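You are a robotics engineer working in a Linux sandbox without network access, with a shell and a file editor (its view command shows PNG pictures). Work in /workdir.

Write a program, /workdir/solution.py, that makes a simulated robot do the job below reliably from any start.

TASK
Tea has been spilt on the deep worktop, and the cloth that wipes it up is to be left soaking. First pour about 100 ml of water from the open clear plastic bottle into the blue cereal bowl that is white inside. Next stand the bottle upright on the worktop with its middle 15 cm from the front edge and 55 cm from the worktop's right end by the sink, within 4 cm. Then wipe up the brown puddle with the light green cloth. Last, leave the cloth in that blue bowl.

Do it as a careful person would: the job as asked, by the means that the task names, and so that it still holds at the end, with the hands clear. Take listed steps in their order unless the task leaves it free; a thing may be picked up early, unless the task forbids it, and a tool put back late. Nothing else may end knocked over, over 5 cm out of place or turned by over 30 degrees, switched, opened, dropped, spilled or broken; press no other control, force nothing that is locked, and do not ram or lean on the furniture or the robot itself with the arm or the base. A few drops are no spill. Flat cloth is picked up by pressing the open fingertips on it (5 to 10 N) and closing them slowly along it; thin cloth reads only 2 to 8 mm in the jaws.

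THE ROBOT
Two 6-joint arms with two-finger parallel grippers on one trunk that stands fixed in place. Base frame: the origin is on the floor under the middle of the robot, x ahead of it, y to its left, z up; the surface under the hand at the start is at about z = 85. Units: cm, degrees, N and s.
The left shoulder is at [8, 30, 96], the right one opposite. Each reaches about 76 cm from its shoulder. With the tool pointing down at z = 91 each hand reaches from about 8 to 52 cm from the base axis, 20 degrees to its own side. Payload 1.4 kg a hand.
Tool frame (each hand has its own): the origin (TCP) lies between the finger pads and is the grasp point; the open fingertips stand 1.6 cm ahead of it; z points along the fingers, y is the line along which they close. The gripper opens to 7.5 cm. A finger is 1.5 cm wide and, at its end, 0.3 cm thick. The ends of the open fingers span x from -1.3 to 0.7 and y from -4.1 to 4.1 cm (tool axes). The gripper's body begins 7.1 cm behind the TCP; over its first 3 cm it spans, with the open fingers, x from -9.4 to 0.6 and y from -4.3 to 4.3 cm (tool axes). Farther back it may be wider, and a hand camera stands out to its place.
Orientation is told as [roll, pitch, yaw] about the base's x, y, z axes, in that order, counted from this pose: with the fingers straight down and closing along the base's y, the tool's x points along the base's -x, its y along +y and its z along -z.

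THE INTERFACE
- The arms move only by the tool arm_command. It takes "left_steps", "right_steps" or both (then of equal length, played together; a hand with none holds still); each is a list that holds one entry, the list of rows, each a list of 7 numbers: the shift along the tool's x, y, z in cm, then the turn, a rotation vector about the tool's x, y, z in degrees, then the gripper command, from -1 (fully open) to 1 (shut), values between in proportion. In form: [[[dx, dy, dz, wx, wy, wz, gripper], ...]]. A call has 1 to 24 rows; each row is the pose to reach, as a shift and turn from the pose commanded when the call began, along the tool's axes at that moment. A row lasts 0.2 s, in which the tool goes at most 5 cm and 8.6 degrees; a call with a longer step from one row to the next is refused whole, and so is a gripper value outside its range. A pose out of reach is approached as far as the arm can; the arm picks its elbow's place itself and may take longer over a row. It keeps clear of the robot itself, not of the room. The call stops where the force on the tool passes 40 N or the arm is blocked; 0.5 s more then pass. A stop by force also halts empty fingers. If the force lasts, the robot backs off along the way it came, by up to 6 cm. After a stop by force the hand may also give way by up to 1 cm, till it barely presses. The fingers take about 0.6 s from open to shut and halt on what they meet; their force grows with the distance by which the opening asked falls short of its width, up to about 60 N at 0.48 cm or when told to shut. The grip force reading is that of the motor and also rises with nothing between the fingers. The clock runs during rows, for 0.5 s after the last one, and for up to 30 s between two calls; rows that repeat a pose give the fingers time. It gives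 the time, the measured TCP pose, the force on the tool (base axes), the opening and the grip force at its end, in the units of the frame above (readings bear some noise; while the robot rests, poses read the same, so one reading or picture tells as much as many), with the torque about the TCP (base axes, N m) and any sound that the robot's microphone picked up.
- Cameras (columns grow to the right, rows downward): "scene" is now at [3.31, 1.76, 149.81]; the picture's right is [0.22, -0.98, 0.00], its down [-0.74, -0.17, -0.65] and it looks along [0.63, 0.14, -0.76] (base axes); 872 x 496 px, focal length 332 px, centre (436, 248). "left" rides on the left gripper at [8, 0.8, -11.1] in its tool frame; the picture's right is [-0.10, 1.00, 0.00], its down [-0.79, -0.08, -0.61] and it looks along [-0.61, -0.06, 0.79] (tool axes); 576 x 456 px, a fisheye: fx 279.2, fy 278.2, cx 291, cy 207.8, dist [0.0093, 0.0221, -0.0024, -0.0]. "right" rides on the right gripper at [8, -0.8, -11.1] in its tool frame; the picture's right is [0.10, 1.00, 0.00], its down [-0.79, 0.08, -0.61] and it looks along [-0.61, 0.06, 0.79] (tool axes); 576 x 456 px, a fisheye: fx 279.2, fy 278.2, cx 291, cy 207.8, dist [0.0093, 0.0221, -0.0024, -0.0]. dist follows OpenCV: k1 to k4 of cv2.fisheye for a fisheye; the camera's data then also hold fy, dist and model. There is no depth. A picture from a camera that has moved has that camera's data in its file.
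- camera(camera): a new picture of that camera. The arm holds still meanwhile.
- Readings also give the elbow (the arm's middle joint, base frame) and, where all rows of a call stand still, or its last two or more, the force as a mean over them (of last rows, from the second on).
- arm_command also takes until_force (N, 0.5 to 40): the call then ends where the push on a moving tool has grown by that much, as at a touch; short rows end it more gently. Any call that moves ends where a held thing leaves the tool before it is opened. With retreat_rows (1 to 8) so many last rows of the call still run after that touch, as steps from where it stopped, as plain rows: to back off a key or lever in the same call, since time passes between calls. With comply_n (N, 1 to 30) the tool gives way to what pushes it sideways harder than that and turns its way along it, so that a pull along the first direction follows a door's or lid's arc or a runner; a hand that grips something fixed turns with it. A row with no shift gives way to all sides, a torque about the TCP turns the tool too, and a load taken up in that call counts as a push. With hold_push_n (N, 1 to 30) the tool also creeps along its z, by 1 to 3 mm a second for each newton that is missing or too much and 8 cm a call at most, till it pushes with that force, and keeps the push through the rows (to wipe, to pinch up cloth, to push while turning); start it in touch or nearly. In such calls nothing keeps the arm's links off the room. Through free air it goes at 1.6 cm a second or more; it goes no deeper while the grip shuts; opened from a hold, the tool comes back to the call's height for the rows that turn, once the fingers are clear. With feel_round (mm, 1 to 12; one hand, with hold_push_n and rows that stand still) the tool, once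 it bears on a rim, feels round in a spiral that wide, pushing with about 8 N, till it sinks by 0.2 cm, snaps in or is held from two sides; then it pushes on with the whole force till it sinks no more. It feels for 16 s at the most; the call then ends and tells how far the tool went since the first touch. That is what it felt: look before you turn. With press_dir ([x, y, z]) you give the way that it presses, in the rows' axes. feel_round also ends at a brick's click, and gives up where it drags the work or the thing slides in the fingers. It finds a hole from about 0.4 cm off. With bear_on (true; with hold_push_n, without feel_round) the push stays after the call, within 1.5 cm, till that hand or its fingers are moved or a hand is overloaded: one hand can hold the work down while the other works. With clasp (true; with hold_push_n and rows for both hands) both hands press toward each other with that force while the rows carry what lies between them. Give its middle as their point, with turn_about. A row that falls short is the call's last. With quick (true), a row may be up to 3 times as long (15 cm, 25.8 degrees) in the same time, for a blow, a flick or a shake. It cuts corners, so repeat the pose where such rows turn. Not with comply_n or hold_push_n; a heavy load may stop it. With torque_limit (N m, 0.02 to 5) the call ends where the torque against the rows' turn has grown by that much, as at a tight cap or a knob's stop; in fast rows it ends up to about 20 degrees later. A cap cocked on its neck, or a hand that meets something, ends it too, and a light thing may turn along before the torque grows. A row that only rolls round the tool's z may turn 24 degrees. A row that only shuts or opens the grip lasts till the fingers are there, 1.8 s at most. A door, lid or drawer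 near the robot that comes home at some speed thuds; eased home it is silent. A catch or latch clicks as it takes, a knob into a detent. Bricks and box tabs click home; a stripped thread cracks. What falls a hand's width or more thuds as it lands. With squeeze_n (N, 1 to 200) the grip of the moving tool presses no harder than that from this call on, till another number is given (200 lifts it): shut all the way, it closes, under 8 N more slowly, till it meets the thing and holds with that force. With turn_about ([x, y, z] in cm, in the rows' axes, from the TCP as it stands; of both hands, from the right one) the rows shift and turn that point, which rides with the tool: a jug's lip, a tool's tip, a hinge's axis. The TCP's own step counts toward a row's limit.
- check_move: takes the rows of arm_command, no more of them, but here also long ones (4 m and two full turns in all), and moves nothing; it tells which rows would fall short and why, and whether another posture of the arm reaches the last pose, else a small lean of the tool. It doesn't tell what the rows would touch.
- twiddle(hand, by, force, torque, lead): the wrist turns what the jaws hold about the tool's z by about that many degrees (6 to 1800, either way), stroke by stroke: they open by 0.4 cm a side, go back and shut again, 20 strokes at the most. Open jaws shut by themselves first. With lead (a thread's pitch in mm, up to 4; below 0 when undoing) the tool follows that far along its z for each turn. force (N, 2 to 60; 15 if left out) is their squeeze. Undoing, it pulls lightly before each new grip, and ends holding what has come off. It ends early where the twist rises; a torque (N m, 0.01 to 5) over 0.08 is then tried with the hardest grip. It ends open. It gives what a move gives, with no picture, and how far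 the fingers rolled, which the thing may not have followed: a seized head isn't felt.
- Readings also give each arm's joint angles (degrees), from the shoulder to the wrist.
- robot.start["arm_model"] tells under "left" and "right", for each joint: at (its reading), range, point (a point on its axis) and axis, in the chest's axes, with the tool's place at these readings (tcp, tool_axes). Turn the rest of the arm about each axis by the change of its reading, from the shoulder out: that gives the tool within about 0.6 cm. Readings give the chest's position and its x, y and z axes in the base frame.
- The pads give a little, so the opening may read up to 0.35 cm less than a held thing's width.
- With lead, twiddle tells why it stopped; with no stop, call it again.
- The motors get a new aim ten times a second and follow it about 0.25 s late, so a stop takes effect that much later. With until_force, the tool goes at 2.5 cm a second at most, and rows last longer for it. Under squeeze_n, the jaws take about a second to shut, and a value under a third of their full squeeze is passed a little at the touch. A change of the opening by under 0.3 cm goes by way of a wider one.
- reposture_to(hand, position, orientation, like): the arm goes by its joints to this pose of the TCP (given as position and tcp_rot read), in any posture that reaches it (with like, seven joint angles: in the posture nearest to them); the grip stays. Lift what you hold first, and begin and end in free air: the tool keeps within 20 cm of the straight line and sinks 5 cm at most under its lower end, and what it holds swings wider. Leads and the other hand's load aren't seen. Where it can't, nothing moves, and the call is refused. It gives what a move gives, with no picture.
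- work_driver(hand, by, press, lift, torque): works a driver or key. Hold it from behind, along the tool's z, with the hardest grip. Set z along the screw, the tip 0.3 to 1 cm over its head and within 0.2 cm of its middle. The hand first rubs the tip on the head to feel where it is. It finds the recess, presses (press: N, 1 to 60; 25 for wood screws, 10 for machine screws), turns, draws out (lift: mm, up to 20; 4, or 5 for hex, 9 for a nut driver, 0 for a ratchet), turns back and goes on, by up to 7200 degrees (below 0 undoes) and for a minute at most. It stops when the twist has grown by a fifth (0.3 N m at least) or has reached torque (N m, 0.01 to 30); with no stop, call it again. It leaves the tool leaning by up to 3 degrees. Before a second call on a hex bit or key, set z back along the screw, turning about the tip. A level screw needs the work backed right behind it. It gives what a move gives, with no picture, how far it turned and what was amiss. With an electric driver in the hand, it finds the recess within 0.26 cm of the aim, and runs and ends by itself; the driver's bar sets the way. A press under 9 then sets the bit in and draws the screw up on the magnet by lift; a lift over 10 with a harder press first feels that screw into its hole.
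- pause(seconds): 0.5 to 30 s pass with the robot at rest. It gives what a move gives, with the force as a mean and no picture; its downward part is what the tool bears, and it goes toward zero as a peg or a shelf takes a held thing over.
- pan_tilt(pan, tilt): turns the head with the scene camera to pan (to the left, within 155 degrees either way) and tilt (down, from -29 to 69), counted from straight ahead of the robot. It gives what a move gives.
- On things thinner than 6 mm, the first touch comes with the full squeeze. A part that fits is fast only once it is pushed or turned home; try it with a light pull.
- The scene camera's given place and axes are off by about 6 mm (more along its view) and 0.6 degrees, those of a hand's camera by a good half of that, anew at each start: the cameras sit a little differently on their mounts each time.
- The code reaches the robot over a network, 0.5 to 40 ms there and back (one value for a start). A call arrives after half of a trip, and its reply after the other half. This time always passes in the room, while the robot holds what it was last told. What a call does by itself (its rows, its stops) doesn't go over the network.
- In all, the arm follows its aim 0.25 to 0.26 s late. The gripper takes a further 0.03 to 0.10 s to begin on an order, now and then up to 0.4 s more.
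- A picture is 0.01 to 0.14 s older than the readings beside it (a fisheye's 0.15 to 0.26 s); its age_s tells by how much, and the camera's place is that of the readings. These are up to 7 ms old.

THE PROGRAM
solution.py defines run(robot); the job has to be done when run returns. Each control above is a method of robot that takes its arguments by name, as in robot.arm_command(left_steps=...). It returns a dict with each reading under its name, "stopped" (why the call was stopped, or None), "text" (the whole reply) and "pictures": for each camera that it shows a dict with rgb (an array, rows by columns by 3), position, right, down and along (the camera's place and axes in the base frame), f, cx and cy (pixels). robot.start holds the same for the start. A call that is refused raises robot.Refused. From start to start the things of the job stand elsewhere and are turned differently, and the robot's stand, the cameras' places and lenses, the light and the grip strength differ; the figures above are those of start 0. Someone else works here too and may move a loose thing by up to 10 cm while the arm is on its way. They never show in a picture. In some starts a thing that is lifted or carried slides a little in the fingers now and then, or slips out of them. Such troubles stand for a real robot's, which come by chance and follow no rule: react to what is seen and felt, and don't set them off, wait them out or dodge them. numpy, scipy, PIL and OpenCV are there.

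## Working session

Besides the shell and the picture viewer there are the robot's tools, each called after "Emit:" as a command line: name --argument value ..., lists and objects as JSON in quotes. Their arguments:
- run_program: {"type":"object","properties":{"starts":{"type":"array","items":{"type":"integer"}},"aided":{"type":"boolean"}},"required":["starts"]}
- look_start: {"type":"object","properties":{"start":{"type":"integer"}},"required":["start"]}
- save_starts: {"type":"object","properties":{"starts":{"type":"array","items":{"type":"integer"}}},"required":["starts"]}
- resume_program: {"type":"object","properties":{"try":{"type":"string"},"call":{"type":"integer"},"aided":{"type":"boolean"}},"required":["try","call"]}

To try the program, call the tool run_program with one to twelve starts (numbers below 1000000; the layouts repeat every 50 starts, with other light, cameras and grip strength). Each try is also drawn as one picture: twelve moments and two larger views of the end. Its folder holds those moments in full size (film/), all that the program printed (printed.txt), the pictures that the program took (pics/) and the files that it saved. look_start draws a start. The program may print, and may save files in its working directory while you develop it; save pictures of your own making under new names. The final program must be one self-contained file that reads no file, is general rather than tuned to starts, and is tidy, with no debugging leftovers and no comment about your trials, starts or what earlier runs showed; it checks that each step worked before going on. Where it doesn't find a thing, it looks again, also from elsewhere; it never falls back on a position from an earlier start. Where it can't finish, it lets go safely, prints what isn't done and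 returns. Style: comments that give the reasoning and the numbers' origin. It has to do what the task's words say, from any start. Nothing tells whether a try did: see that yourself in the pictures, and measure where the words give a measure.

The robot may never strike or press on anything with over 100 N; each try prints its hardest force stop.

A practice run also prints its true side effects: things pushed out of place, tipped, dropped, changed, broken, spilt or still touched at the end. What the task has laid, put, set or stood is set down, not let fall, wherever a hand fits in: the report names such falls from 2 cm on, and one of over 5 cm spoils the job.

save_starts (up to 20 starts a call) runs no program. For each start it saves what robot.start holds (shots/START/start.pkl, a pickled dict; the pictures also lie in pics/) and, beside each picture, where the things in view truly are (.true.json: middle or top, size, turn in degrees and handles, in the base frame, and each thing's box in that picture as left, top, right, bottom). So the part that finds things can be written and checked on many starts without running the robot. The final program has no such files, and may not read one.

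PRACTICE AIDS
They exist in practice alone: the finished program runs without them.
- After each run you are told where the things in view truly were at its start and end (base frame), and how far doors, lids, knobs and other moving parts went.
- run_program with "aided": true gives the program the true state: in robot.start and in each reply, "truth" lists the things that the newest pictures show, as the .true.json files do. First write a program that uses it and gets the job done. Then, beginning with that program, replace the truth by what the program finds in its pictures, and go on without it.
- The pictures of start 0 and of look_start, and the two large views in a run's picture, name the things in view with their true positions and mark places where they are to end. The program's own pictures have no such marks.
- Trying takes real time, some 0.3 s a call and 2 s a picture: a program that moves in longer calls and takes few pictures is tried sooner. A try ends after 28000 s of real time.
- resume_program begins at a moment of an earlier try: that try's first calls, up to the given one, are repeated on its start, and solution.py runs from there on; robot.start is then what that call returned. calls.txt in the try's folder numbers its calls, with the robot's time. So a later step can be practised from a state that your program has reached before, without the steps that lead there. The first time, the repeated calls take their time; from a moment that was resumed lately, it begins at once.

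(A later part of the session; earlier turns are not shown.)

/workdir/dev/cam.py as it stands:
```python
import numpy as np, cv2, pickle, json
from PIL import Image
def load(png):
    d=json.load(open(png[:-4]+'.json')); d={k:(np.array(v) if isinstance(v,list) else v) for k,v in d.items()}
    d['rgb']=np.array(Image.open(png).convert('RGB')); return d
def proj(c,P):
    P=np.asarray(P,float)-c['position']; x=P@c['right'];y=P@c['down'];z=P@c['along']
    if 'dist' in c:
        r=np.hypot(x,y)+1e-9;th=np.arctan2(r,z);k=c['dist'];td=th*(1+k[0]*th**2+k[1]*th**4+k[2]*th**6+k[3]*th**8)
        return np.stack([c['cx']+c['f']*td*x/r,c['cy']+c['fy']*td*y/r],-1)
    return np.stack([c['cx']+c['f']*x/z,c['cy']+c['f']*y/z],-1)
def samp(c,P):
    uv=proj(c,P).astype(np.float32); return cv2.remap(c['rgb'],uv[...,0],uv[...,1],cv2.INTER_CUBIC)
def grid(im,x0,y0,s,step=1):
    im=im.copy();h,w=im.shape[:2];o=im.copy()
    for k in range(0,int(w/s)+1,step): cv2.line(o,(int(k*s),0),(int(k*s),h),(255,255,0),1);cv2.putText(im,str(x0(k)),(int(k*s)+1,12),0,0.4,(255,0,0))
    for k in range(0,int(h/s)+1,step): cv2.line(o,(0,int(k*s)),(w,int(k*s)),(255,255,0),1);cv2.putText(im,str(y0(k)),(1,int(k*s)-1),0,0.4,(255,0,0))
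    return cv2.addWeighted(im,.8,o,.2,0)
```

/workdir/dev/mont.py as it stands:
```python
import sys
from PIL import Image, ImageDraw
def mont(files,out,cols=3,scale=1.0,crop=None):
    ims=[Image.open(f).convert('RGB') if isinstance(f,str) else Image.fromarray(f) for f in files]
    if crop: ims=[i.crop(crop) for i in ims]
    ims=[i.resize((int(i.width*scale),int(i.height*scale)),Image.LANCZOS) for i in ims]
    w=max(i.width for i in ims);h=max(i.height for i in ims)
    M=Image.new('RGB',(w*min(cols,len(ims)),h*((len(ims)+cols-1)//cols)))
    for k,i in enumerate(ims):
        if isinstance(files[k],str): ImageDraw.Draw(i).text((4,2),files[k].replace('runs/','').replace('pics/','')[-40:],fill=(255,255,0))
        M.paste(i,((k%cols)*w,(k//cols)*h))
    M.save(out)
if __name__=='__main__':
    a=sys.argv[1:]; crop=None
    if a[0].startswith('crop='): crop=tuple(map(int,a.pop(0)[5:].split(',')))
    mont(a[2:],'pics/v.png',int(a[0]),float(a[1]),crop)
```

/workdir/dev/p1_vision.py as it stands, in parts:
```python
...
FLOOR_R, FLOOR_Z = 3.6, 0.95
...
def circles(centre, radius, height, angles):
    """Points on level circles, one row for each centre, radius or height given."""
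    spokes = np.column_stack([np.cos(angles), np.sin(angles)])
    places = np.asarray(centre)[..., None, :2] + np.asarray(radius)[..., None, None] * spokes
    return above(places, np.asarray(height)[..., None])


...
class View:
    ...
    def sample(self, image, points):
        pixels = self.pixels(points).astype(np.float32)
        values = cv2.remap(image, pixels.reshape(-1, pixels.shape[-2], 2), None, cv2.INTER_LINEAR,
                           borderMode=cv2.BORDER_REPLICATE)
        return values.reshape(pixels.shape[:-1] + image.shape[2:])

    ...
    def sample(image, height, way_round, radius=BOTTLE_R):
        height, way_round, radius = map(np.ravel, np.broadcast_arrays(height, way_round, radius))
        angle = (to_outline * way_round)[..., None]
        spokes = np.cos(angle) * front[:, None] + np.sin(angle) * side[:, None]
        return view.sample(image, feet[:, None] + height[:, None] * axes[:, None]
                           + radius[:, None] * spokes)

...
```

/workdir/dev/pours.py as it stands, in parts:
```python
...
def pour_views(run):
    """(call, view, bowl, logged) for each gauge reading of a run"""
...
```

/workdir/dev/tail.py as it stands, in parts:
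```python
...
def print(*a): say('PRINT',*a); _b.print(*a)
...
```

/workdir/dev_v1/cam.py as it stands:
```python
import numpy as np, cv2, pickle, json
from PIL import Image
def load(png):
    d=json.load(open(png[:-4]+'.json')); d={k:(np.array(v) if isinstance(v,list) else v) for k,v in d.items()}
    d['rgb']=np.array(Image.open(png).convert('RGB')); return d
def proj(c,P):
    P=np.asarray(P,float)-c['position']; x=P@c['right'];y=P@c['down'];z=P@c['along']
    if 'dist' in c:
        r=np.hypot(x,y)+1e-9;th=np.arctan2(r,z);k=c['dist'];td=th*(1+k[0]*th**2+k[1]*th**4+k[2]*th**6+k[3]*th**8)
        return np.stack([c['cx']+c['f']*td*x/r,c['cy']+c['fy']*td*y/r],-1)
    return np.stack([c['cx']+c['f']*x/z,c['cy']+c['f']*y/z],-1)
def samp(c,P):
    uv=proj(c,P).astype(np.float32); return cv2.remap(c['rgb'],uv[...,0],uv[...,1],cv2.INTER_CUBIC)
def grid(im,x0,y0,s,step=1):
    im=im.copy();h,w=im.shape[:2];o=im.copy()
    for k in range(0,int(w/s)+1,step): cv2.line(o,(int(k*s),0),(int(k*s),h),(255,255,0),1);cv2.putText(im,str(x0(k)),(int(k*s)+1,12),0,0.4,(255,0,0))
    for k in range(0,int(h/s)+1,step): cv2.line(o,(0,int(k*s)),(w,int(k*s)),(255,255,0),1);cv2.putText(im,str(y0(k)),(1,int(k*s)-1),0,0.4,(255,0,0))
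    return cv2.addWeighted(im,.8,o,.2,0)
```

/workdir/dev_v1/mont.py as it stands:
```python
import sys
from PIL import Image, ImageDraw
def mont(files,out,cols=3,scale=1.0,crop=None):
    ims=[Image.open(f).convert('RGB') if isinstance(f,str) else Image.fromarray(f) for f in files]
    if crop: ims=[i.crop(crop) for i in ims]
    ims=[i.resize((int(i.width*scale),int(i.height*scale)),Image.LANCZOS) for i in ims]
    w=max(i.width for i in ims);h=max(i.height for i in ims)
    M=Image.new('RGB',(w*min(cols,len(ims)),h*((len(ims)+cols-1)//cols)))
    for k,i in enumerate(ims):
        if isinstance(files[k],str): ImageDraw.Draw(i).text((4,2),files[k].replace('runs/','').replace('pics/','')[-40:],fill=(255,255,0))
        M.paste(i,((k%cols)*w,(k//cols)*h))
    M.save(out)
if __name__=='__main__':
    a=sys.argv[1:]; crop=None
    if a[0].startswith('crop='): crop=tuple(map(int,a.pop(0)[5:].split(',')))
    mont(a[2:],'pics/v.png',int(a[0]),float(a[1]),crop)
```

```bash
cd /workdir && wc dev/p3_job.py && sed -n 1,420p dev/p3_job.py
```

```text
  506  2942 24126 dev/p3_job.py


# ---------------------------------------------------------------------------------------------
# The job
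# ---------------------------------------------------------------------------------------------

class Head:
    """The head camera, with the pan and tilt of each way that it looks."""

    WORK, RIGHT, LEFT, HIGH = (-5, 48), (-45, 45), (25, 45), (-5, 25)

    def __init__(self, robot):
        self.robot, self.gaze, self.mount = robot, None, np.zeros(6)
        self.cast = View(robot.start["pictures"]["scene"]).cast

    def calibrate(self):
        self.mount = head_mount([self.look(g) for g in (self.LEFT, self.HIGH, self.WORK, self.RIGHT)])

    def look(self, gaze=WORK):
        if gaze != self.gaze:
            self.robot.pan_tilt(pan=gaze[0], tilt=gaze[1])
            self.gaze = gaze
        return View(self.robot.camera(camera="scene")["pictures"]["scene"], self.cast).remount(self.mount)

    def locate(self, finder, name, gazes=(WORK, RIGHT, LEFT)):
        for gaze in gazes:
            found = finder(self.look(gaze))
            if found is not None:
                return found
        raise Setback(f"the {name} is not to be seen")


class BottleWork:
    """The right hand's part: take the bottle, pour, stand it on its place."""

    # The jaws take the label, a little over the water's centre of weight.
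    GRIP_Z = 9.5
    # Steeper, the hand would meet the neck; flatter, the camera under it would meet the worktop.
    LEANS = (70, 74, 78)
    # The carried bottle's lowest point passes over the bowl and over the mug, which is 9.5 cm high.
    CARRY_Z = 10.5
    # By the bottle's shape, its water reaches the lip at 76 degrees of tilt at the earliest, and
    # each degree more lets out about 20 ml.
    DRY_TILT, FIRST_TILT, LAST_TILT = 62, 76, 90

    def __init__(self, arm, head):
        self.arm, self.head = arm, head
        self.place = None
        self.poured, self.dosed, self.stood = 0.0, False, False
        self.hold = None  # The held bottle's grip point and axis, in tool axes.
        self.sides = cycle([0, -12, 12])  # Each new approach sees the bottle from another side.

    def undone(self):
        return ([f"pouring {DOSE:.0f} ml (the bowl shows {self.poured:.0f})"] * (not self.dosed)
                + ["standing the bottle on its place"] * (not self.stood))

    def do(self):
        if self.place is None:
            self.place = self.head.locate(find_bottle_place, "worktop's corner",
                                          (Head.RIGHT, (-55, 40), (-35, 55)))
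        if self.dosed and self.on_its_place():
            return
        self.take()
        if not self.dosed:
            self.pour()
        self.stand()
        self.withdraw()
        if not self.on_its_place():
            raise Setback("the bottle does not stand on its place")

    def on_its_place(self):
        """Of the 4 cm allowed, 1.5 are kept for the camera's error."""
        self.stood = False
        self.stood = length(self.head.locate(find_bottle, "bottle") - self.place) < 2.5
        return self.stood

    def let_go(self):
        arm = self.arm
        if self.holding():
            self.stand()
        elif arm.aim.grip != OPEN:
            # A bottle that has slid through the jaws may hang by its neck ring.
            arm.move(above(arm.aim.position, min(arm.aim.position[2] - TOP, RING_Z - 2)), force=NO_FORCE, step=1)
            arm.move(grip=OPEN, rows=3)
        self.withdraw()

    def park(self, yaw):
        """Drawn back and raised, so that the head sees past the hand."""
        self.arm.move(above(self.arm.pivots[0] + 30 * heading(yaw), 14), tool_axes(yaw, self.LEANS[0]), swing=8)

    def withdraw(self):
        """Straight back till the fingers are clear of the bottle, then up and off to the right.
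        Leaning so, the hand comes no nearer to its shoulder than 27 cm."""
        arm = self.arm
        self.hold = None
        ahead = unit(arm.aim.axes[:, 2] * [1, 1, 0])
        room = length((arm.aim.position - arm.pivots[0])[:2]) - 27
        arm.move(arm.aim.position - np.clip(room, 0, 18) * ahead + 1.5 * UP, step=2)
        self.park(-30)

    def holding(self):
        """The jaws read 0.5 cm under the body's width; on the neck or on nothing they read under 3."""
        return self.hold is not None and 4.8 < self.arm.width < 6.9

    def way_in(self, bottle, bowl, aside):
        """The least lean, and the heading nearest to the one wished for, with which the hand
        reaches the bottle and stays 2 cm off the bowl, or else as far off as it can."""
        arm, grip, best = self.arm, above(bottle, self.GRIP_Z), (0, None, None)
        for lean in self.LEANS:
            for yaw in arm.bearing(bottle) + np.array(sorted(range(-40, 41, 4), key=lambda a: abs(a - aside))):
                axes = tool_axes(yaw, lean)
                gap = min(2, *(bowl_clearance(bowl, grip - d * heading(yaw), axes) for d in range(0, 19, 2)))
                if gap > best[0] and arm.reaches(grip - 0.7 * heading(yaw), axes):
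                    best = gap, yaw, lean
        if best[1] is None:
            raise Setback("there is no free way to the bottle")
        return best[1:]

    def sight_bottle(self, bottle):
        """The standing bottle's grip point by the hand camera. It is known to stand upright on
        the worktop, so whatever the picture says against that is put down to the arm's slack."""
        arm = self.arm
        seen = fit_label(arm.look(), above(bottle), UP)
        if seen is None:
            raise Setback("the hand's camera does not show the bottle where it stood")
        position, axes = arm.pose()
        own_grip, own_axis = axes.T @ (seen[0] + self.GRIP_Z * seen[1] - position), axes.T @ seen[1]

        def misfit(slack):
            """Each part is divided by how well it is known."""
            position, axes = arm.pose(slack)
            off = position + axes @ own_grip - above(bottle, self.GRIP_Z)
            return np.r_[np.tanh(off[:2] / 0.8), off[2] / 0.15, (axes @ own_axis)[:2] / 0.035, slack / Arm.SLACK]

        slack = least_squares(misfit, np.zeros(6), diff_step=1e-3).x
        position, axes = arm.pose(slack)
        grip = position + axes @ own_grip
        # Head and hand disagree by up to 2.5 cm through the errors of their cameras alone.
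        if length(grip[:2] - bottle) > 3.5:
            raise Setback("the bottle is no longer where it stood")
        arm.set_slack(slack)
        return grip

    def take(self):
        arm, aside = self.arm, next(self.sides)
        bottle, bowl = self.head.locate(find_bottle, "bottle"), self.head.locate(find_bowl, "bowl")
        # The first halt is so far off that a bottle moved by 10 cm meanwhile is not met.
        for _ in range(4):
            yaw, lean = self.way_in(bottle, bowl, aside)
            gap = min(16, length(bottle - arm.pivots[0, :2]) - 26)
            arm.move(above(bottle, self.GRIP_Z + 3) - gap * heading(yaw), tool_axes(yaw, lean))
            now = find_bottle(self.head.look())
            if now is None or length(now - bottle) < 1.5:
                break
            bottle = now
        # The open jaws leave 0.5 cm on each side, so the aim is renewed twice on the way in.
        for gap in (8, 4.5, 0):
            grip = self.sight_bottle(bottle)
            arm.move(grip - gap * heading(yaw), tool_axes(yaw, lean), step=1.5)
            arm.settle(0.35)
        arm.move(grip=SHUT, squeeze_n=40)
        self.hold = np.zeros(3), arm.pose()[1].T @ UP
        self.check_hold()
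        arm.move(arm.aim.position + UP, force=self.weight(), rows=5)
        arm.move(arm.aim.position + 3 * UP, step=0.8)
        self.check_hold()
        arm.follow([self.holding_at(grip - 3 * heading(yaw), yaw)], step=1.5)

    def weight(self):
        return (BOTTLE_WEIGHT - self.poured * 0.0098) * UP

    def check_hold(self):
        """Makes sure that the bottle is in the jaws, and notes how it sits there now."""
        view = self.arm.look()
        if not self.holding():
            raise Setback("the bottle is not in the jaws")
        position, axes = self.arm.pose()
        axis = axes @ self.hold[1]
        seen = fit_label(view, position + axes @ self.hold[0] - self.GRIP_Z * axis, axis, held=True)
        if seen is not None:
            self.hold = axes.T @ (seen[0] + self.GRIP_Z * seen[1] - position), axes.T @ seen[1]

    def holding_at(self, place, yaw, tilt=0, height=None):
        """The aim that has the grip point over a place and the bottle tilted to the left about
        the heading. It is at carrying height unless told, and then never under 16 cm, since the
        gripper's body swings over the bowl's rim."""
        if height is None:
            a = np.radians(tilt)
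            height = max(16, self.CARRY_Z + self.GRIP_Z * np.cos(a) + BOTTLE_R * np.sin(a))
        axes = tool_axes(yaw, self.LEANS[0])
        axes = turn(-tilt * heading(yaw)) @ turn(np.degrees(np.cross(axes @ self.hold[1], UP))) @ axes
        return Aim(above(place, height) - axes @ self.hold[0], axes, SHUT, self.weight())

    def pouring_stand(self, bowl):
        """Where the grip point goes, and the heading. The mouth is 11.8 cm from the grip, so from
        14 cm away the stream falls just short of the middle. For a far bowl the heading turns to
        the right, which brings the grip nearer: beyond 67 cm the loaded arm sags by over MOST_LEAD."""
        arm = self.arm
        for farthest in (67, 70, 73):
            for yaw in arm.bearing(bowl) - np.arange(0, 41, 10):
                place = above(bowl) - 14 * heading(yaw + 90)
                if (length((place - arm.pivots[0])[:2]) < farthest
                        and all(arm.reaches(*self.holding_at(place, yaw, t)[:2]) for t in (self.FIRST_TILT, 85))):
                    return place, yaw
        raise Setback("the bowl is out of reach")

    def pour(self):
        arm, tilt = self.arm, self.FIRST_TILT
        for _ in range(4):
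            bowl = self.head.locate(find_bowl, "bowl")
            place, yaw = self.pouring_stand(bowl)
            # Upright, the hand reaches 4 cm less far than on its side.
            way = [(place - 4 * (1 - t / self.DRY_TILT) * heading(yaw), yaw, t) for t in (0, 20, 40, self.DRY_TILT)]
            arm.follow([self.holding_at(*way[0])], step=2, swing=4)
            arm.follow([self.holding_at(*pose) for pose in way[1:]], swing=5)
            for _ in range(3):
                self.check_hold()
                now = find_bowl(self.head.look())
                if self.dosed or self.hangs_low() or now is None or length(now - bowl) > 1.5:
                    break
                tilt = self.dose(now, place, yaw, tilt)
            arm.follow([self.holding_at(*pose) for pose in way[::-1]])
            if self.dosed:
                return
            if self.hangs_low():
                raise Setback("the bottle has slid too far down in the jaws to pour with")
        raise Setback(f"the bowl shows only {self.poured:.0f} ml")

    def hangs_low(self):
        """The body begins to narrow 4.5 cm over the grip point."""
        return self.hold[0] @ self.hold[1] < -2.8

    def dose(self, bowl, place, yaw, tilt):
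        """Tilts on in small steps while the head watches the water rise, and tilts back when it is
        about to reach the dose. Returns the tilt from which to go on, should that be needed."""
        arm, levels, stepped, blind = self.arm, [], 0, 0
        arm.follow([self.holding_at(place, yaw, self.FIRST_TILT - 6)], step=1, swing=3)
        arm.settle(1.0)
        arm.follow([self.holding_at(place, yaw, tilt)], swing=1.5)
        # Once the water's edge stays lost from sight, pouring on would be blind.
        while tilt < self.LAST_TILT and blind < 3 and len(levels) < 80:
            water = water_in(self.head.look(), bowl)
            blind = blind + 1 if water < self.poured - 25 else 0
            self.poured = max(self.poured, water)
            levels.append((arm.time, self.poured))
            then, less = levels[-3:][0]
            flow = min((self.poured - less) / max(arm.time - then, 1), 25)
            # A second's flow is in the air or still follows once the arm is told to end it.
            if self.poured + max(flow, 4) > DOSE:
                break
            # At a steady tilt the flow dies away over some 3.5 s; a step takes 1.5 s to show.
            lacking = DOSE + 5 - self.poured - 3.5 * flow
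            if lacking > 8 and not blind and (not self.poured or arm.time > stepped + 1.5):
                tilt += min(lacking / 35, 1)
                arm.follow([self.holding_at(place, yaw, tilt)], rows=3)
                stepped = arm.time
            else:
                arm.pause()
        arm.follow([self.holding_at(place, yaw, self.DRY_TILT)], swing=5)
        self.poured = water_in(self.head.look(), bowl) or self.poured
        self.dosed = self.poured > DOSE - 10
        return tilt - 1

    def stand(self):
        arm = self.arm
        here, yaw = arm.aim.position, arm.bearing(self.place)
        if length(here[:2] - self.place) > 3:
            arm.follow([self.holding_at(here, arm.bearing(here)), self.holding_at(self.place, yaw)], step=2, swing=4)
        self.check_hold()
        arm.follow([self.holding_at(self.place, yaw, height=self.GRIP_Z + 3)], step=1.5)
        arm.settle(0.6)
        self.check_hold()
        arm.follow([self.holding_at(self.place, yaw, height=self.GRIP_Z)], step=0.6)
        # The hand goes from bearing the bottle to pressing on it lightly. If it sinks by that,
        # the foot was not yet on the worktop.
        for _ in range(3):
            arm.move(force=-1.0 * UP, rows=5)
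            sunk = arm.aim.position[2] - arm.pose()[0][2]
            if sunk < 1:
                break
            arm.move(arm.aim.position - sunk * UP, step=0.6)
        arm.move(force=NO_FORCE)
        self.hold = None
        arm.move(grip=OPEN, rows=3)


class ClothWork:
    """The left hand's part: pinch the cloth, wipe up the tea, lay the cloth in the bowl."""

    # The TCP's height when the fingertips press the folded cloth on the worktop.
    TOUCH_Z = 2.4
    # Beyond this lean the camera comes within 2 cm of the worktop.
    MOST_LEAN = 50
    # Pinched in its middle, the folded cloth hangs 11 cm down, and it has to clear the bowl's rim.
    CARRY_Z = 22

    def __init__(self, arm, head):
        self.arm, self.head = arm, head
        self.puddle = self.tea = self.bowl = None
        self.passes, self.soaking = 0, False

    def undone(self):
        return ["wiping up the tea"] * (not self.wiped()) + ["leaving the cloth in the bowl"] * (not self.soaking)

    def do(self):
        if self.soaks():
            return
        if self.puddle is None:
            self.puddle = self.tea = self.head.locate(find_puddle, "puddle")
        self.pinch()
        self.wipe()
        self.soak()
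        if not self.soaks():
            raise Setback("the cloth does not lie in the bowl")

    def wiped(self):
        return self.tea is not None and len(self.tea) < 2

    def soaks(self):
        """The cloth fills the bowl nearly to the rim, so its middle has little room to be off."""
        cloth = find_cloth(self.head.look(), RIM_Z - 1) if self.passes else None
        self.soaking = cloth is not None and length(cloth.mean(0) - self.bowl) < 4.5
        return self.soaking

    def let_go(self):
        """A cloth in the air is laid down first, where the puddle was: that place is free."""
        arm = self.arm
        if self.holding() and arm.aim.position[2] > TOP + 10:
            self.go(above(self.puddle.mean(0), self.CARRY_Z), 30, step=2)
            self.go(above(self.puddle.mean(0), self.TOUCH_Z + 1), 24, step=1.5)
        self.release()

    def release(self):
        """Two thirds open, the fingers free the cloth and still fit in the bowl."""
        arm = self.arm
        arm.move(force=NO_FORCE, grip=min(arm.aim.grip, -0.3), rows=4)
        self.go(above(arm.aim.position, 16), 30, step=1.5)
        self.park()

    def park(self):
        """Drawn back and to the left, so that the head sees past the hand."""
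        self.arm.move(above(self.arm.pivots[0] + 30 * heading(20), 13), tool_axes(20, 15), OPEN, swing=8)

    def at(self, position, least_lean, force=NO_FORCE):
        """The aim with the fingers straight out from the shoulder and as steep as reach allows."""
        axes = tool_axes(self.arm.bearing(position), self.arm.least_lean(position, least_lean))
        return Aim(position, axes, self.arm.aim.grip, force)

    def go(self, position, least_lean, **options):
        self.arm.follow([self.at(position, least_lean)], **options)

    def holding(self):
        """Empty jaws read 0, and the thinnest cloth 0.2 cm."""
        return self.arm.aim.grip == SHUT and self.arm.width > 0.12

    def check_hold(self):
        if not self.holding():
            raise Setback("the cloth is not in the jaws")

    def sight_puddle(self):
        """Finds the arm's slack: the one with which its camera sees the puddle, which is flat and
        cannot be moved, where the head sees it."""
        arm, middle = self.arm, self.puddle.mean(0)
        self.go(above(middle, 12), 36)
        view = arm.look()
        position, axes = arm.pose()
        brown = np.clip(-view.tint / 0.4, 0, 1)
        around = middle + mesh(np.arange(-8, 8, 0.5), np.arange(-8, 8, 0.5))
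        off = gaps(around, self.puddle)
        inside, outside = above(self.puddle[::4]), above(around[(off > CELL) & (off < 2)])

        def match(slacks):
            poses = [arm.pose(slack) for slack in slacks]
            within, without = (view.sample(brown, np.array([position + (points - p) @ a @ axes.T for p, a in poses]))
                               for points in (inside, outside))
            return within.mean(1) - without.mean(1) - 0.02 * length(slacks / Arm.SLACK) ** 2

        slack, score = search(match, np.zeros(6), Arm.SLACK, 250, 8)
        if score > 0.3:
            arm.set_slack(slack)

    def pinch_aim(self, cloth):
        """The pinch nearest to the cloth's middle that is in reach and keeps the hand off the bowl.
        The leaning fingertips land about 1 cm ahead of the TCP."""
        arm, middle = self.arm, cloth.mean(0)
        shifts = mesh(np.arange(-6, 6.1, 0.75), np.arange(-6, 6.1, 0.75))
        places = middle + shifts[np.argsort(length(shifts))]
        for place in places[gaps(places, cloth) < CELL]:
            yaw = arm.bearing(place)
            spot = above(place, self.TOUCH_Z) - heading(yaw)
            if arm.reaches(spot, tool_axes(yaw, self.MOST_LEAN)):
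                lean = min(arm.least_lean(spot, 16) + 4, self.MOST_LEAN)
                if bowl_clearance(self.bowl, spot, tool_axes(yaw, lean)) > 1:
                    return spot, yaw, lean
        raise Setback("the cloth is out of reach")

    def pinch(self):
        arm = self.arm
        cloth, self.bowl = self.head.locate(find_cloth, "cloth"), self.head.locate(find_bowl, "bowl")
        if not self.passes and not arm.slack.any():
            self.sight_puddle()
        spot, yaw, lean = self.pinch_aim(cloth)
        arm.follow([self.at(spot + 10 * UP - 8 * heading(yaw), lean), self.at(spot + 5 * UP - 2 * heading(yaw), lean)])
        # The hand now hides part of the cloth, but none of it should show where none lay.
        seen = find_cloth(self.head.look())
        if seen is not None and gaps(seen, cloth).max() > 2:
            raise Setback("the cloth is no longer where it lay")
        self.go(spot + 2 * UP, lean, step=1.5)
        # The task gives 5 to 10 N, and a slow closing.
        arm.move(spot, tool_axes(yaw, lean), force=-8 * UP, step=1)
        arm.move(grip=SHUT, rows=12, squeeze_n=200)
        self.check_hold()

    def strokes(self):
        """Strokes from side to side that work toward the robot 3 cm apart, and then away from it
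        in between. The pinched cloth cleans some 3 cm round a point 2 cm beyond the TCP, and the
        dragged tips trail their aim by 2.5 cm. Each further pass takes in 1 cm more all round."""
        low, high = self.tea.min(0) - [1.5, 2.5] - self.passes, self.tea.max(0) + [-2, 2.5] + self.passes
        lines = np.linspace(high[0], low[0], 2 * int(np.ceil((high[0] - low[0]) / 3.2)) + 1)
        ends = [high[1], low[1]]
```

```bash
cd /workdir && sed -n 420,510p dev/p3_job.py; cat dev/pours.py; cat dev/o.sh; cat dev/show.py; ls runs; nproc
```

```text
        ends = [high[1], low[1]]
        places = np.array([[x, y] for i, x in enumerate([*lines[::2], *lines[-2::-2]]) for y in ends[::(-1) ** i]])
        # The shut hand is 6 cm wide at the height of the bowl's rim.
        off = places - self.bowl
        return self.bowl + unit(off) * np.maximum(length(off), RIM_R + 3)[:, None]

    def wipe(self):
        """After each pass the cloth is drawn aside, so that the head sees what is left."""
        arm = self.arm
        while not self.wiped() and self.passes < 4:
            arm.follow([self.at(above(place, self.TOUCH_Z), 24, -6 * UP) for place in self.strokes()], step=1.8)
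            self.go(above(self.puddle.mean(0) + [0, 18], self.TOUCH_Z + 1.5), 24, step=2)
            self.check_hold()
            self.passes += 1
            self.tea = tea_left(self.head.look(), self.puddle)
            self.bowl = self.head.locate(find_bowl, "bowl")

    def over_bowl(self, height):
        """The cloth hangs 1 cm or more beyond the TCP, which may stay up to 4 cm short of the middle."""
        for short in (1, 2, 3, 4):
            aim = self.at(above(self.bowl, height) - short * heading(self.arm.bearing(self.bowl)), 30)
            if self.arm.reaches(aim.position, aim.axes):
                return aim
        raise Setback("the bowl is out of reach")

    def carry_to_bowl(self):
        arm, aside = self.arm, self.arm.aim.position
        self.go(above(aside, self.CARRY_Z), 30, step=2)
        # A cloth that has come unfolded hangs lower.
        height = self.CARRY_Z + 1.5 * max(0, RIM_Z - hem_height(self.head.look(), arm.pose()[0]))
        for _ in range(3):
            self.go(above(aside, height), 30, step=2)
            self.check_hold()
            self.bowl = self.head.locate(find_bowl, "bowl")
            arm.follow([self.over_bowl(height)], step=2)
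            now = find_bowl(self.head.look())
            if now is not None and length(now - self.bowl) < 1.5:
                return

    def soak(self):
        self.carry_to_bowl()
        self.check_hold()
        # As deep as the leaning fingers clear the near rim and the camera clears the worktop.
        for height in np.arange(5, 11, 0.5):
            aim = self.over_bowl(height)
            lean = np.arccos(-aim.axes[2, 2])
            to_rim = RIM_R - length(aim.position[:2] - self.bowl)
            camera = aim.position + aim.axes @ [8, 0, -11.1]
            if height + to_rim / np.tan(lean) > RIM_Z + 2 and camera[2] > TOP + 4:
                break
        self.arm.follow([aim], step=1.2)
        self.release()


def attempt(robot, work):
    """Does one hand's part. After a setback the hand lets go, and takes up what is still undone."""
    def succeeds(step):
        try:
            step()
        except (Setback, robot.Refused) as setback:
            print(f"Setback: {setback}.")
            return False
        return True

    for _ in range(6):
        if succeeds(work.do):
            return True
        if not any(succeeds(work.let_go) for _ in range(4)):
            break
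    return False


def run(robot):
    head, left, right = Head(robot), Arm(robot, "left"), Arm(robot, "right")
    bottle, cloth = BottleWork(right, head), ClothWork(left, head)
    # The fingers begin 2 cm over the worktop, so they rise before they swing.
    for arm in (left, right):
        arm.move(arm.aim.position + [-6, 0, 5], step=4)
    bottle.park(2)
    cloth.park()
    head.calibrate()
    # The bottle comes up a second time only to make sure that it still stands on its place.
    for work in (bottle, cloth, bottle):
        if not attempt(robot, work):
            break
    undone = bottle.undone() + cloth.undone()
    print("Not done: " + "; ".join(undone) + "." if undone else f"Done, with {bottle.poured:.0f} ml in the bowl.")
import sys,json,glob,pickle,re;sys.path.insert(0,'dev')
from p1_vision import *
from cam import load
def pour_views(run):
    """(call, view, bowl, logged) for each gauge reading of a run"""
    out=open(f'{run}/out.txt').read().splitlines(); F=sorted(glob.glob(f'{run}/pics/*scene.png')); cast=View(load(F[0])).cast
    num=lambda l:np.array(l[l.index('[')+1:l.index(']')].split(),float); k=0; R=[]
    for l in out:
        if 'pic scene' in l: k+=1
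        elif 'head_mount' in l: m=num(l)
        elif 'find_bowl [' in l: b=num(l)
        elif 'water_in' in l: R.append((F[k],View(load(F[k]),cast).remount(m),b,int(l.split()[-1])))
    return R
def plot(x,ys,title,span,W=216,H=260):
    im=np.full((H,W,3),255,np.uint8); top=max(y.max() for y in ys)+span*.08
    for g in range(-1,4): u=int((g-x[0])/(x[-1]-x[0])*W); cv2.line(im,(u,0),(u,H),(225,225,225) if g else (160,160,160))
    for k,y in enumerate(ys):
        cv2.polylines(im,[np.int32(np.c_[(x-x[0])/(x[-1]-x[0])*W,(top-y)/span*H])],0,[(0,0,0),(220,0,0),(230,150,0),(0,160,0),(0,120,255),(160,0,200)][k],1,cv2.LINE_AA)
    cv2.putText(im,title,(2,H-4),0,.4,(0,0,0)); im[:,0]=0; im[0]=0; return im
if __name__=='__main__':
    cols=[]
    for run in sys.argv[1:]:
        R=pour_views(run); R=R[-16:] if '010_start22' in run else R; Y=[]
        for i in np.linspace(0,len(R)-1,6).astype(int):
            f,v,b,w=R[i]; a=b-v.position[:2]; ang=np.arctan2(a[1],a[0])+np.radians(np.linspace(-100,100,60)); h=np.arange(-1.5,3.5,.04)
            P=circles(b,FLOOR_R+h,FLOOR_Z+np.maximum(h,0),ang)
            Y.append([np.median(v.sample(v.red,P),1),np.median(v.sample(v.red+v.tint,P),1),v.sample(v.tint,P).mean(1)])
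        cols.append(np.vstack([plot(h,[y[k] for y in Y],run[5:]+' '+n,sp) for k,(n,sp) in enumerate((('red .6',.6),('blue .6',.6),('tint .15',.15)))]))
    cv2.imwrite('pics/v.png',np.hstack(cols)[...,::-1])
#!/bin/sh
sed "s/array//g; s/  */ /g; s/\[ /[/g; s/ \]/]/g; s/, None)/)/; s/pic //" runs/$1/out.txt
import sys,glob;sys.path.insert(0,'/workdir/dev')
from mont import *
from cam import *
def tile(f,centre=(57,10,87),half=24,size=(432,342)):
    c=load(f); im=Image.fromarray(c['rgb'])
    if 'scene' in f:
        u,v=proj(c,centre); s=c['f']*half/np.linalg.norm(np.array(centre)-c['position'])
        im=im.crop((int(u-s),int(v-s*.79),int(u+s),int(v+s*.79)))
    else: im=im.rotate(180)
    im=im.resize(size,Image.LANCZOS); ImageDraw.Draw(im).text((3,2),f.split('/')[-3][-9:]+' '+f.split('/')[-1][:-4],fill=(255,255,0)); return np.array(im)
if __name__=='__main__':
    # show.py x,y half cols files...
    xy=[float(a) for a in sys.argv[1].split(',')]; cols=int(sys.argv[3]); w=min(1728//cols,576)
    mont([tile(f,(xy+[87])[:3],float(sys.argv[2]),(w,int(w*.79))) for f in sys.argv[4:]],'/workdir/pics/v.png',cols)
003_start3
004_start0
005_start0
006_start0
006_start3
007_start0
007_start10
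007_start12
007_start26
007_start3
007_start30
007_start37
007_start8
008_start0
008_start3
008_start30
008_start9
009_start3
010_start10
010_start22
010_start3
010_start30
010_start32
010_start37
010_start61
010_start9
011_start22
2
```

```bash
cd /workdir && cat dev/mock.py; cat dev/t_block.py; cat dev/labelset.py
```

```text
import sys,json,pickle,time,numpy as np
np.set_printoptions(precision=2,suppress=True,linewidth=200)
src=''.join(open(f'dev/{n}.py').read() for n in ('p1_vision','p2_arm','p3_job'))
def one(st,db=(0,0),dbo=(0,0),dc=(0,0)):
    G={'PARTS':'bc'}; exec(compile(src,'solution','exec'),G)
    s=pickle.load(open(f'shots/{st}/start.pkl','rb')); t={x['name']:x for x in json.load(open(f'shots/{st}/pics/000_scene.true.json'))['things']}
    Rot=G['Rotation'];D=G['FINGERS_DOWN']
    class R:
        start=s
        class Refused(Exception): pass
        st=dict(s); n=0; pics=0
        def arm_command(self,**kw):
            side='left' if 'left_steps' in kw else 'right'; rows=np.array(kw[side+'_steps'][0]); assert len(rows)<=24
            d=np.diff(np.vstack([np.zeros(7),rows]),axis=0)
            rr=Rot.from_rotvec(np.vstack([np.zeros(3),rows[:,3:6]]),degrees=True)
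            assert np.linalg.norm(d[:,:3],axis=1).max()<=5 and np.degrees((rr[:-1].inv()*rr[1:]).magnitude().max())<=8.6
            A=Rot.from_euler('xyz',self.st[side+'_tcp_rot'],degrees=True).as_matrix()@D
            self.st[side+'_position']=np.array(self.st[side+'_position'])+A@rows[-1,:3]
            self.st[side+'_tcp_rot']=Rot.from_matrix(A@G['turn'](rows[-1,3:6])@D).as_euler('xyz',degrees=True)
            self.st[side+'_gripper_width']=max(3.75*(1-rows[-1,6]),5.9 if side=='right' else 1.2)
            self.st['time_s']+=len(rows)*.2+.5; self.n+=1
            return dict(self.st)
        def pause(self,seconds): self.st['time_s']+=seconds; return dict(self.st)
        def pan_tilt(self,pan,tilt): return dict(self.st)
        def camera(self,camera): self.pics+=1; return dict(self.st)
    robot=R(); v=G['View'](s['pictures']['scene']); cloth=G['find_cloth'](v)+dc; tea=G['find_puddle'](v)
    goal=np.array(t['deep worktop']['top'][:2])-[25,24]; W=[0]
    def water(*a): W[0]=min(W[0]+8,100); return W[0]
    G.update(head_mount=lambda v:np.zeros(6),find_bottle_place=lambda v:goal,find_bowl=lambda v:np.array(t['cereal bowl']['centre'][:2])+dbo,
        find_bottle=lambda v:goal if W[0] else np.array(t['water bottle']['centre'][:2])+db,fit_label=lambda v,f,a,held=0:(f,a),tea_left=lambda v,p:p[:0],hem_height=lambda v,p:10,water_in=water,find_cloth=lambda v,h=0:cloth if not h else G['find_bowl'](v)[None],find_puddle=lambda v:tea)
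    G['ClothWork'].sight_puddle=lambda s:s.go(G['above'](tea.mean(0),12),36)
    exec(open('dev/mock_extra.py').read(),G,locals())
    Arm=G['Arm']; rd=Arm.read; worst=[0,None]; info={}
    def read(a,r):
        rd(a,r)
    fo=Arm.send
    def send(a,plan,o):
        for aim,c in plan:
            m=a.solve(*aim[:2])[1]
            if m>worst[0]: worst[:]=[round(m,2),a.side,aim.position]
        fo(a,plan,o); a.joints=a.solve(*a.aim[:2])[0]-a.slack; a.reading=a.forward(a.joints)[:2]
    def tap(c,n,fmt):
        f=getattr(G[c],n)
        def g(s,*a):
            r=f(s,*a); info[n]=fmt(s,r,*a); return r
        setattr(G[c],n,g)
    tap('BottleWork','way_in',lambda s,r,b,*a:(round(r[0]-s.arm.bearing(b)),r[1]))
    tap('BottleWork','pouring_stand',lambda s,r,b:(round(r[1]-s.arm.bearing(b)),round(np.linalg.norm((r[0]-s.arm.pivots[0])[:2]))))
    tap('ClothWork','pinch_aim',lambda s,r,c:(round(float(np.linalg.norm(r[0][:2]-c.mean(0))),1),r[2]))
    tap('ClothWork','strokes',lambda s,r:len(r)//2)
    tap('ClothWork','over_bowl',lambda s,r,h:(float(h),round(np.linalg.norm(r.position[:2]-s.bowl)),round(np.degrees(np.arccos(-r.axes[2,2])))))
    Arm.send=send; Arm.pause=lambda a,seconds=.5:setattr(a,'time',robot.pause(seconds)['time_s'])
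    t0=time.time(); G['run'](robot); print(st,'time',round(robot.st['time_s']),'calls',robot.n,'pics',robot.pics,'worst',*worst,'cpu',round(time.time()-t0,1),*info.values())
if __name__=='__main__':
    for st in (map(int,sys.argv[1:]) if sys.argv[1:] else range(38)): one(st)
import pickle,sys,numpy as np
from scipy.spatial.transform import Rotation as R
D=R.from_matrix(np.diag([-1.,1,-1]))
for run in sys.argv[1:]:
    st=run.split('start')[1]; s=pickle.load(open(f'shots/{int(st)%50}/start.pkl','rb')); L=pickle.load(open(f'runs/{run}/log.pkl','rb'))
    pose=lambda r,k:(np.array(r[k+'_position']),R.from_euler('xyz',r[k+'_tcp_rot'],degrees=True)*D)
    C={k:pose(s,k) for k in ('left','right')}; M=dict(C); out=[]; dead=set()
    for i,(n,kw,r) in enumerate(L):
        if n!='arm_command': continue
        k='left' if 'left_steps' in kw else 'right'; rows=np.array(kw[k+'_steps'][0]); p,A=C[k]
        if k in dead: continue
        C[k]=(p+A.apply(rows[-1,:3]),A*R.from_rotvec(rows[-1,3:6],degrees=True)); m=M[k] if r['stopped'] else pose(r,k)
        d=np.linalg.norm(C[k][0]-m[0]); a=np.degrees((C[k][1]*m[1].inv()).magnitude())
        if d>5.3: out.append(f"{i+1}{k[0]} n{len(rows)} cmd{np.linalg.norm(rows[-1,:3]):.1f} moved{np.linalg.norm(m[0]-M[k][0]):.1f} off {d:.1f}/{a:.0f}"+('!!' if r['stopped'] else ''))
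        M[k]=m
        if r['stopped']: dead.add(k)
    print(run,'; '.join(out))
import sys,json,glob,pickle,time;sys.path.insert(0,'dev')
import p1_vision as V
from p1_vision import *
from cam import load
def items(runs):
    for run in runs:
        L=pickle.load(open(f'{run}/log.pkl','rb')); F=sorted(glob.glob(f'{run}/pics/*right.png')); v0=View(load(F[0])); k=0; last=None
        for e in L:
            if e[0]=='move': last=e[7]
            elif e[0] in('arm_command','pause'): last=e[2]
            if (e[0]=='pic' and e[1]=='right') or (e[0]=='camera' and e[1]['camera']=='right'):
                k+=1; tr=e[3] if e[0]=='pic' else e[2].get('truth'); b=[x for x in tr if x['name']=='water bottle']
                if not b: continue
                R=Rotation.from_euler('xyz',last['right_tcp_rot'],degrees=True).as_matrix()@FINGERS_DOWN; p=np.array(last['right_position']); w=last['right_gripper_width']
                if w>7: yield F[k],'free',View(load(F[k]),v0.cast),above(b[0]['centre']),UP
                elif w>5: a=R@unit(np.array([-.94,0,-.34])); yield F[k],'held',View(load(F[k]),v0.cast),p-9.5*a,a
SC=[0];_s=V.search
def s2(*a,**k):
    r=_s(*a,**k);SC[:]=[r[1],r[0]];return r
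SC=V.V_SC
if __name__=='__main__':
    np.set_printoptions(precision=1,suppress=True,linewidth=200)
    for run in sys.argv[1:]:
        o={'free':[],'held':[],'none':[]}
        for f,kind,v,foot,a in items([run]):
            V.fit_label(v,foot,a,kind=='held'); o[kind].append(f'{SC[0]*100:.0f}'+(f'({SC[1][1]:.1f},{SC[1][2]:.1f},{SC[1][4]*57:.0f})' if kind=='held' else ''))
            if kind=='free':
                side=unit(np.cross(UP,foot-v.position)); m=[]
                for d in (-9,9): V.fit_label(v,foot+d*side,a); m.append(SC[0])
                o['none'].append(f'{max(m)*100:.0f}')
        print(run[5:],*[k+' '+' '.join(x) for k,x in o.items()],sep=' | ')
```

```bash
cd /workdir && ls runs/010_start3 runs/010_start3/film; for s in 3 9 32 37 61; do ls runs/010_start$s/pics/*scene.png | tail -1; done; python3 dev/show.py 50,10 26 3 $(for s in 3 9 32 37 61; do ls runs/010_start$s/pics/*scene.png | tail -1; done)
```

```text
runs/010_start3:
calls.txt
film
film.png
log.pkl
out.txt
pics
printed.txt
solution.py

runs/010_start3/film:
00_0s.png
01_12s.png
02_33s.png
03_46s.png
04_52s.png
05_59s.png
06_66s.png
07_86s.png
08_115s.png
09_123s.png
10_143s.png
11_150s.png
runs/010_start3/pics/145_scene.png
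runs/010_start9/pics/161_scene.png
runs/010_start32/pics/154_scene.png
runs/010_start37/pics/165_scene.png
runs/010_start61/pics/195_scene.png
```

View /workdir/pics/v.png

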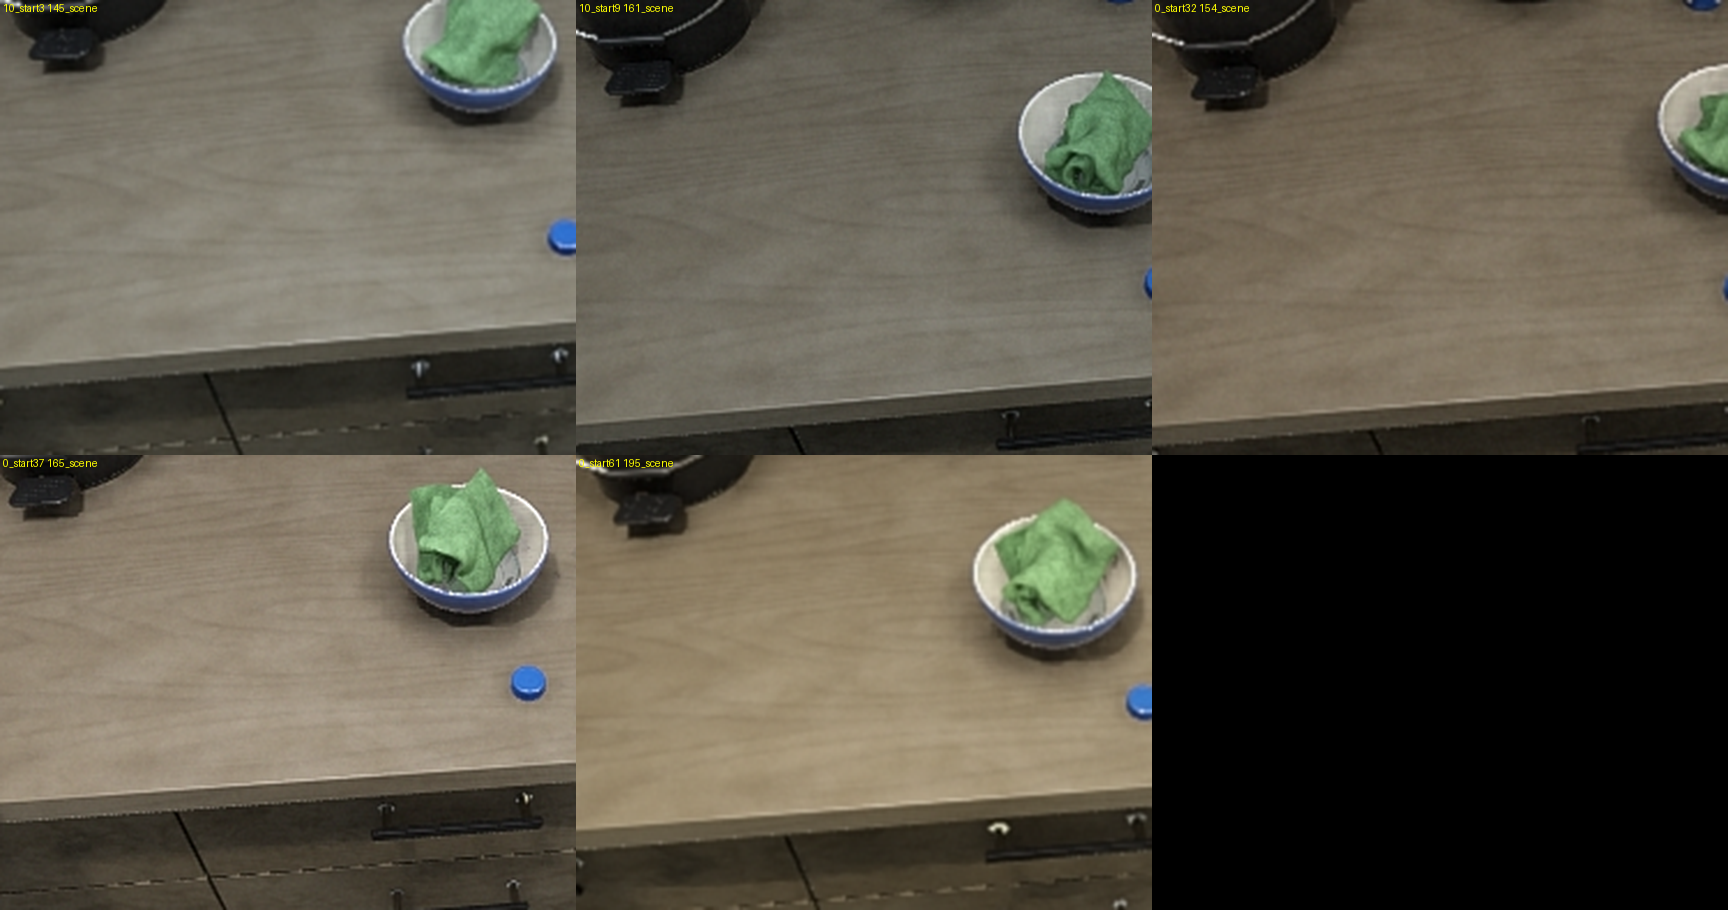

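```bash
cd /workdir && cat > dev/t_water.py <<'E'
import sys;sys.path.insert(0,'dev')
from pours import *
import p1_vision as V
def prof(view,bowl,d=0.2):
    away = bowl - view.position[:2]
    angles = np.arctan2(away[1], away[0]) + np.radians(np.linspace(-100, 100, 60))
    depths = np.arange(0.3, 3, 0.02)
    grey=np.log(view.rgb.mean(-1)+10)
    inner, outer = (view.sample(grey, circles(bowl, FLOOR_R + h, FLOOR_Z + h, angles)) for h in (depths - d, depths + d))
    s=outer-inner
    return depths,s
vol=lambda depth:np.pi / 3 * ((FLOOR_R + depth) ** 3 - FLOOR_R ** 3)
if __name__=='__main__':
  for run in sys.argv[1:]:
    o=[]
    for f,v,b,w in pour_views(run):
        dp,s=prof(v,b); sc=np.sort(s,1)[:,12:42].mean(1); i=sc.argmax()
        o.append(f'{w}>{vol(dp[i]):.0f}({sc[i]*1000:.0f})')
    print(run[5:],*o)
E
python3 dev/t_water.py runs/010_start{3,9,22,32,37,61}; for s in 3 9 22 32 37 61; do cat runs/010_start$s/printed.txt | tail -3; done
```

```text
010_start3 0>13(24) 0>13(22) 0>13(22) 0>13(15) 0>13(23) 0>13(25) 13>13(43) 13>13(61) 24>24(61) 31>33(64) 38>39(76) 52>53(73) 56>58(68) 67>67(75) 71>73(73) 70>68(76) 79>79(75) 84>85(81) 93>92(77) 102>102(128)
010_start9 0>13(20) 0>13(16) 0>13(19) 0>13(22) 0>13(19) 0>13(16) 0>13(16) 0>13(20) 0>13(19) 27>28(54) 33>36(74) 40>39(85) 43>44(85) 57>57(98) 61>61(90) 68>67(93) 76>77(108) 80>82(101) 85>88(93) 90>90(93) 88>88(102) 88>88(106) 92>92(110) 90>92(110) 90>92(109) 93>93(111) 95>95(107) 98>98(102) 114>114(173)
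010_start22 0>13(13) 0>13(14) 0>13(12) 0>13(12) 0>13(12) 0>13(13) 0>13(13) 0>13(11) 0>13(19) 0>13(19) 0>13(19) 0>13(13) 0>13(18) 0>13(43) 0>13(62) 0>38(60) 0>61(66) 0>85(76) 0>105(75) 0>127(77) 0>151(85) 175>171(86) 194>194(149)
010_start32 0>13(33) 0>13(32) 0>13(35) 0>13(35) 0>13(75) 13>15(93) 33>33(95) 43>42(90) 56>56(77) 63>63(87) 71>73(80) 76>77(86) 74>76(80) 80>80(84) 90>90(80) 84>87(86) 93>93(88) 90>92(85) 93>95(92) 93>95(83) 93>93(88) 93>93(80) 95>97(84) 98>98(81) 112>112(163)
010_start37 0>13(32) 0>13(30) 0>13(28) 0>13(29) 0>13(32) 0>13(85) 27>27(78) 44>44(78) 56>56(89) 66>71(72) 68>66(78) 82>87(80) 85>85(83) 87>88(90) 88>90(85) 92>93(64) 95>97(78) 95>97(76) 93>95(77) 92>93(79) 93>95(79) 93>95(77) 93>93(77) 102>102(83) 116>116(171)
010_start61 0>13(21) 0>13(21) 0>13(21) 0>13(22) 0>13(26) 0>13(35) 0>19(69) 0>42(76) 66>66(76) 80>79(77) 100>100(124)
Done, with 102 ml in the bowl.
Done, with 114 ml in the bowl.
Setback: stopped in row 3 (right hand): the arm was blocked; the commanded pose is now the measured one.
Done, with 194 ml in the bowl.
Done, with 112 ml in the bowl.
Setback: stopped in row 8 (left hand): the held thing left the tool; the commanded pose is now the measured one.
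Done, with 116 ml in the bowl.
Setback: the bottle is not in the jaws.
Setback: stopped in row 8 (left hand): the held thing left the tool; the commanded pose is now the measured one.
Done, with 100 ml in the bowl.
```

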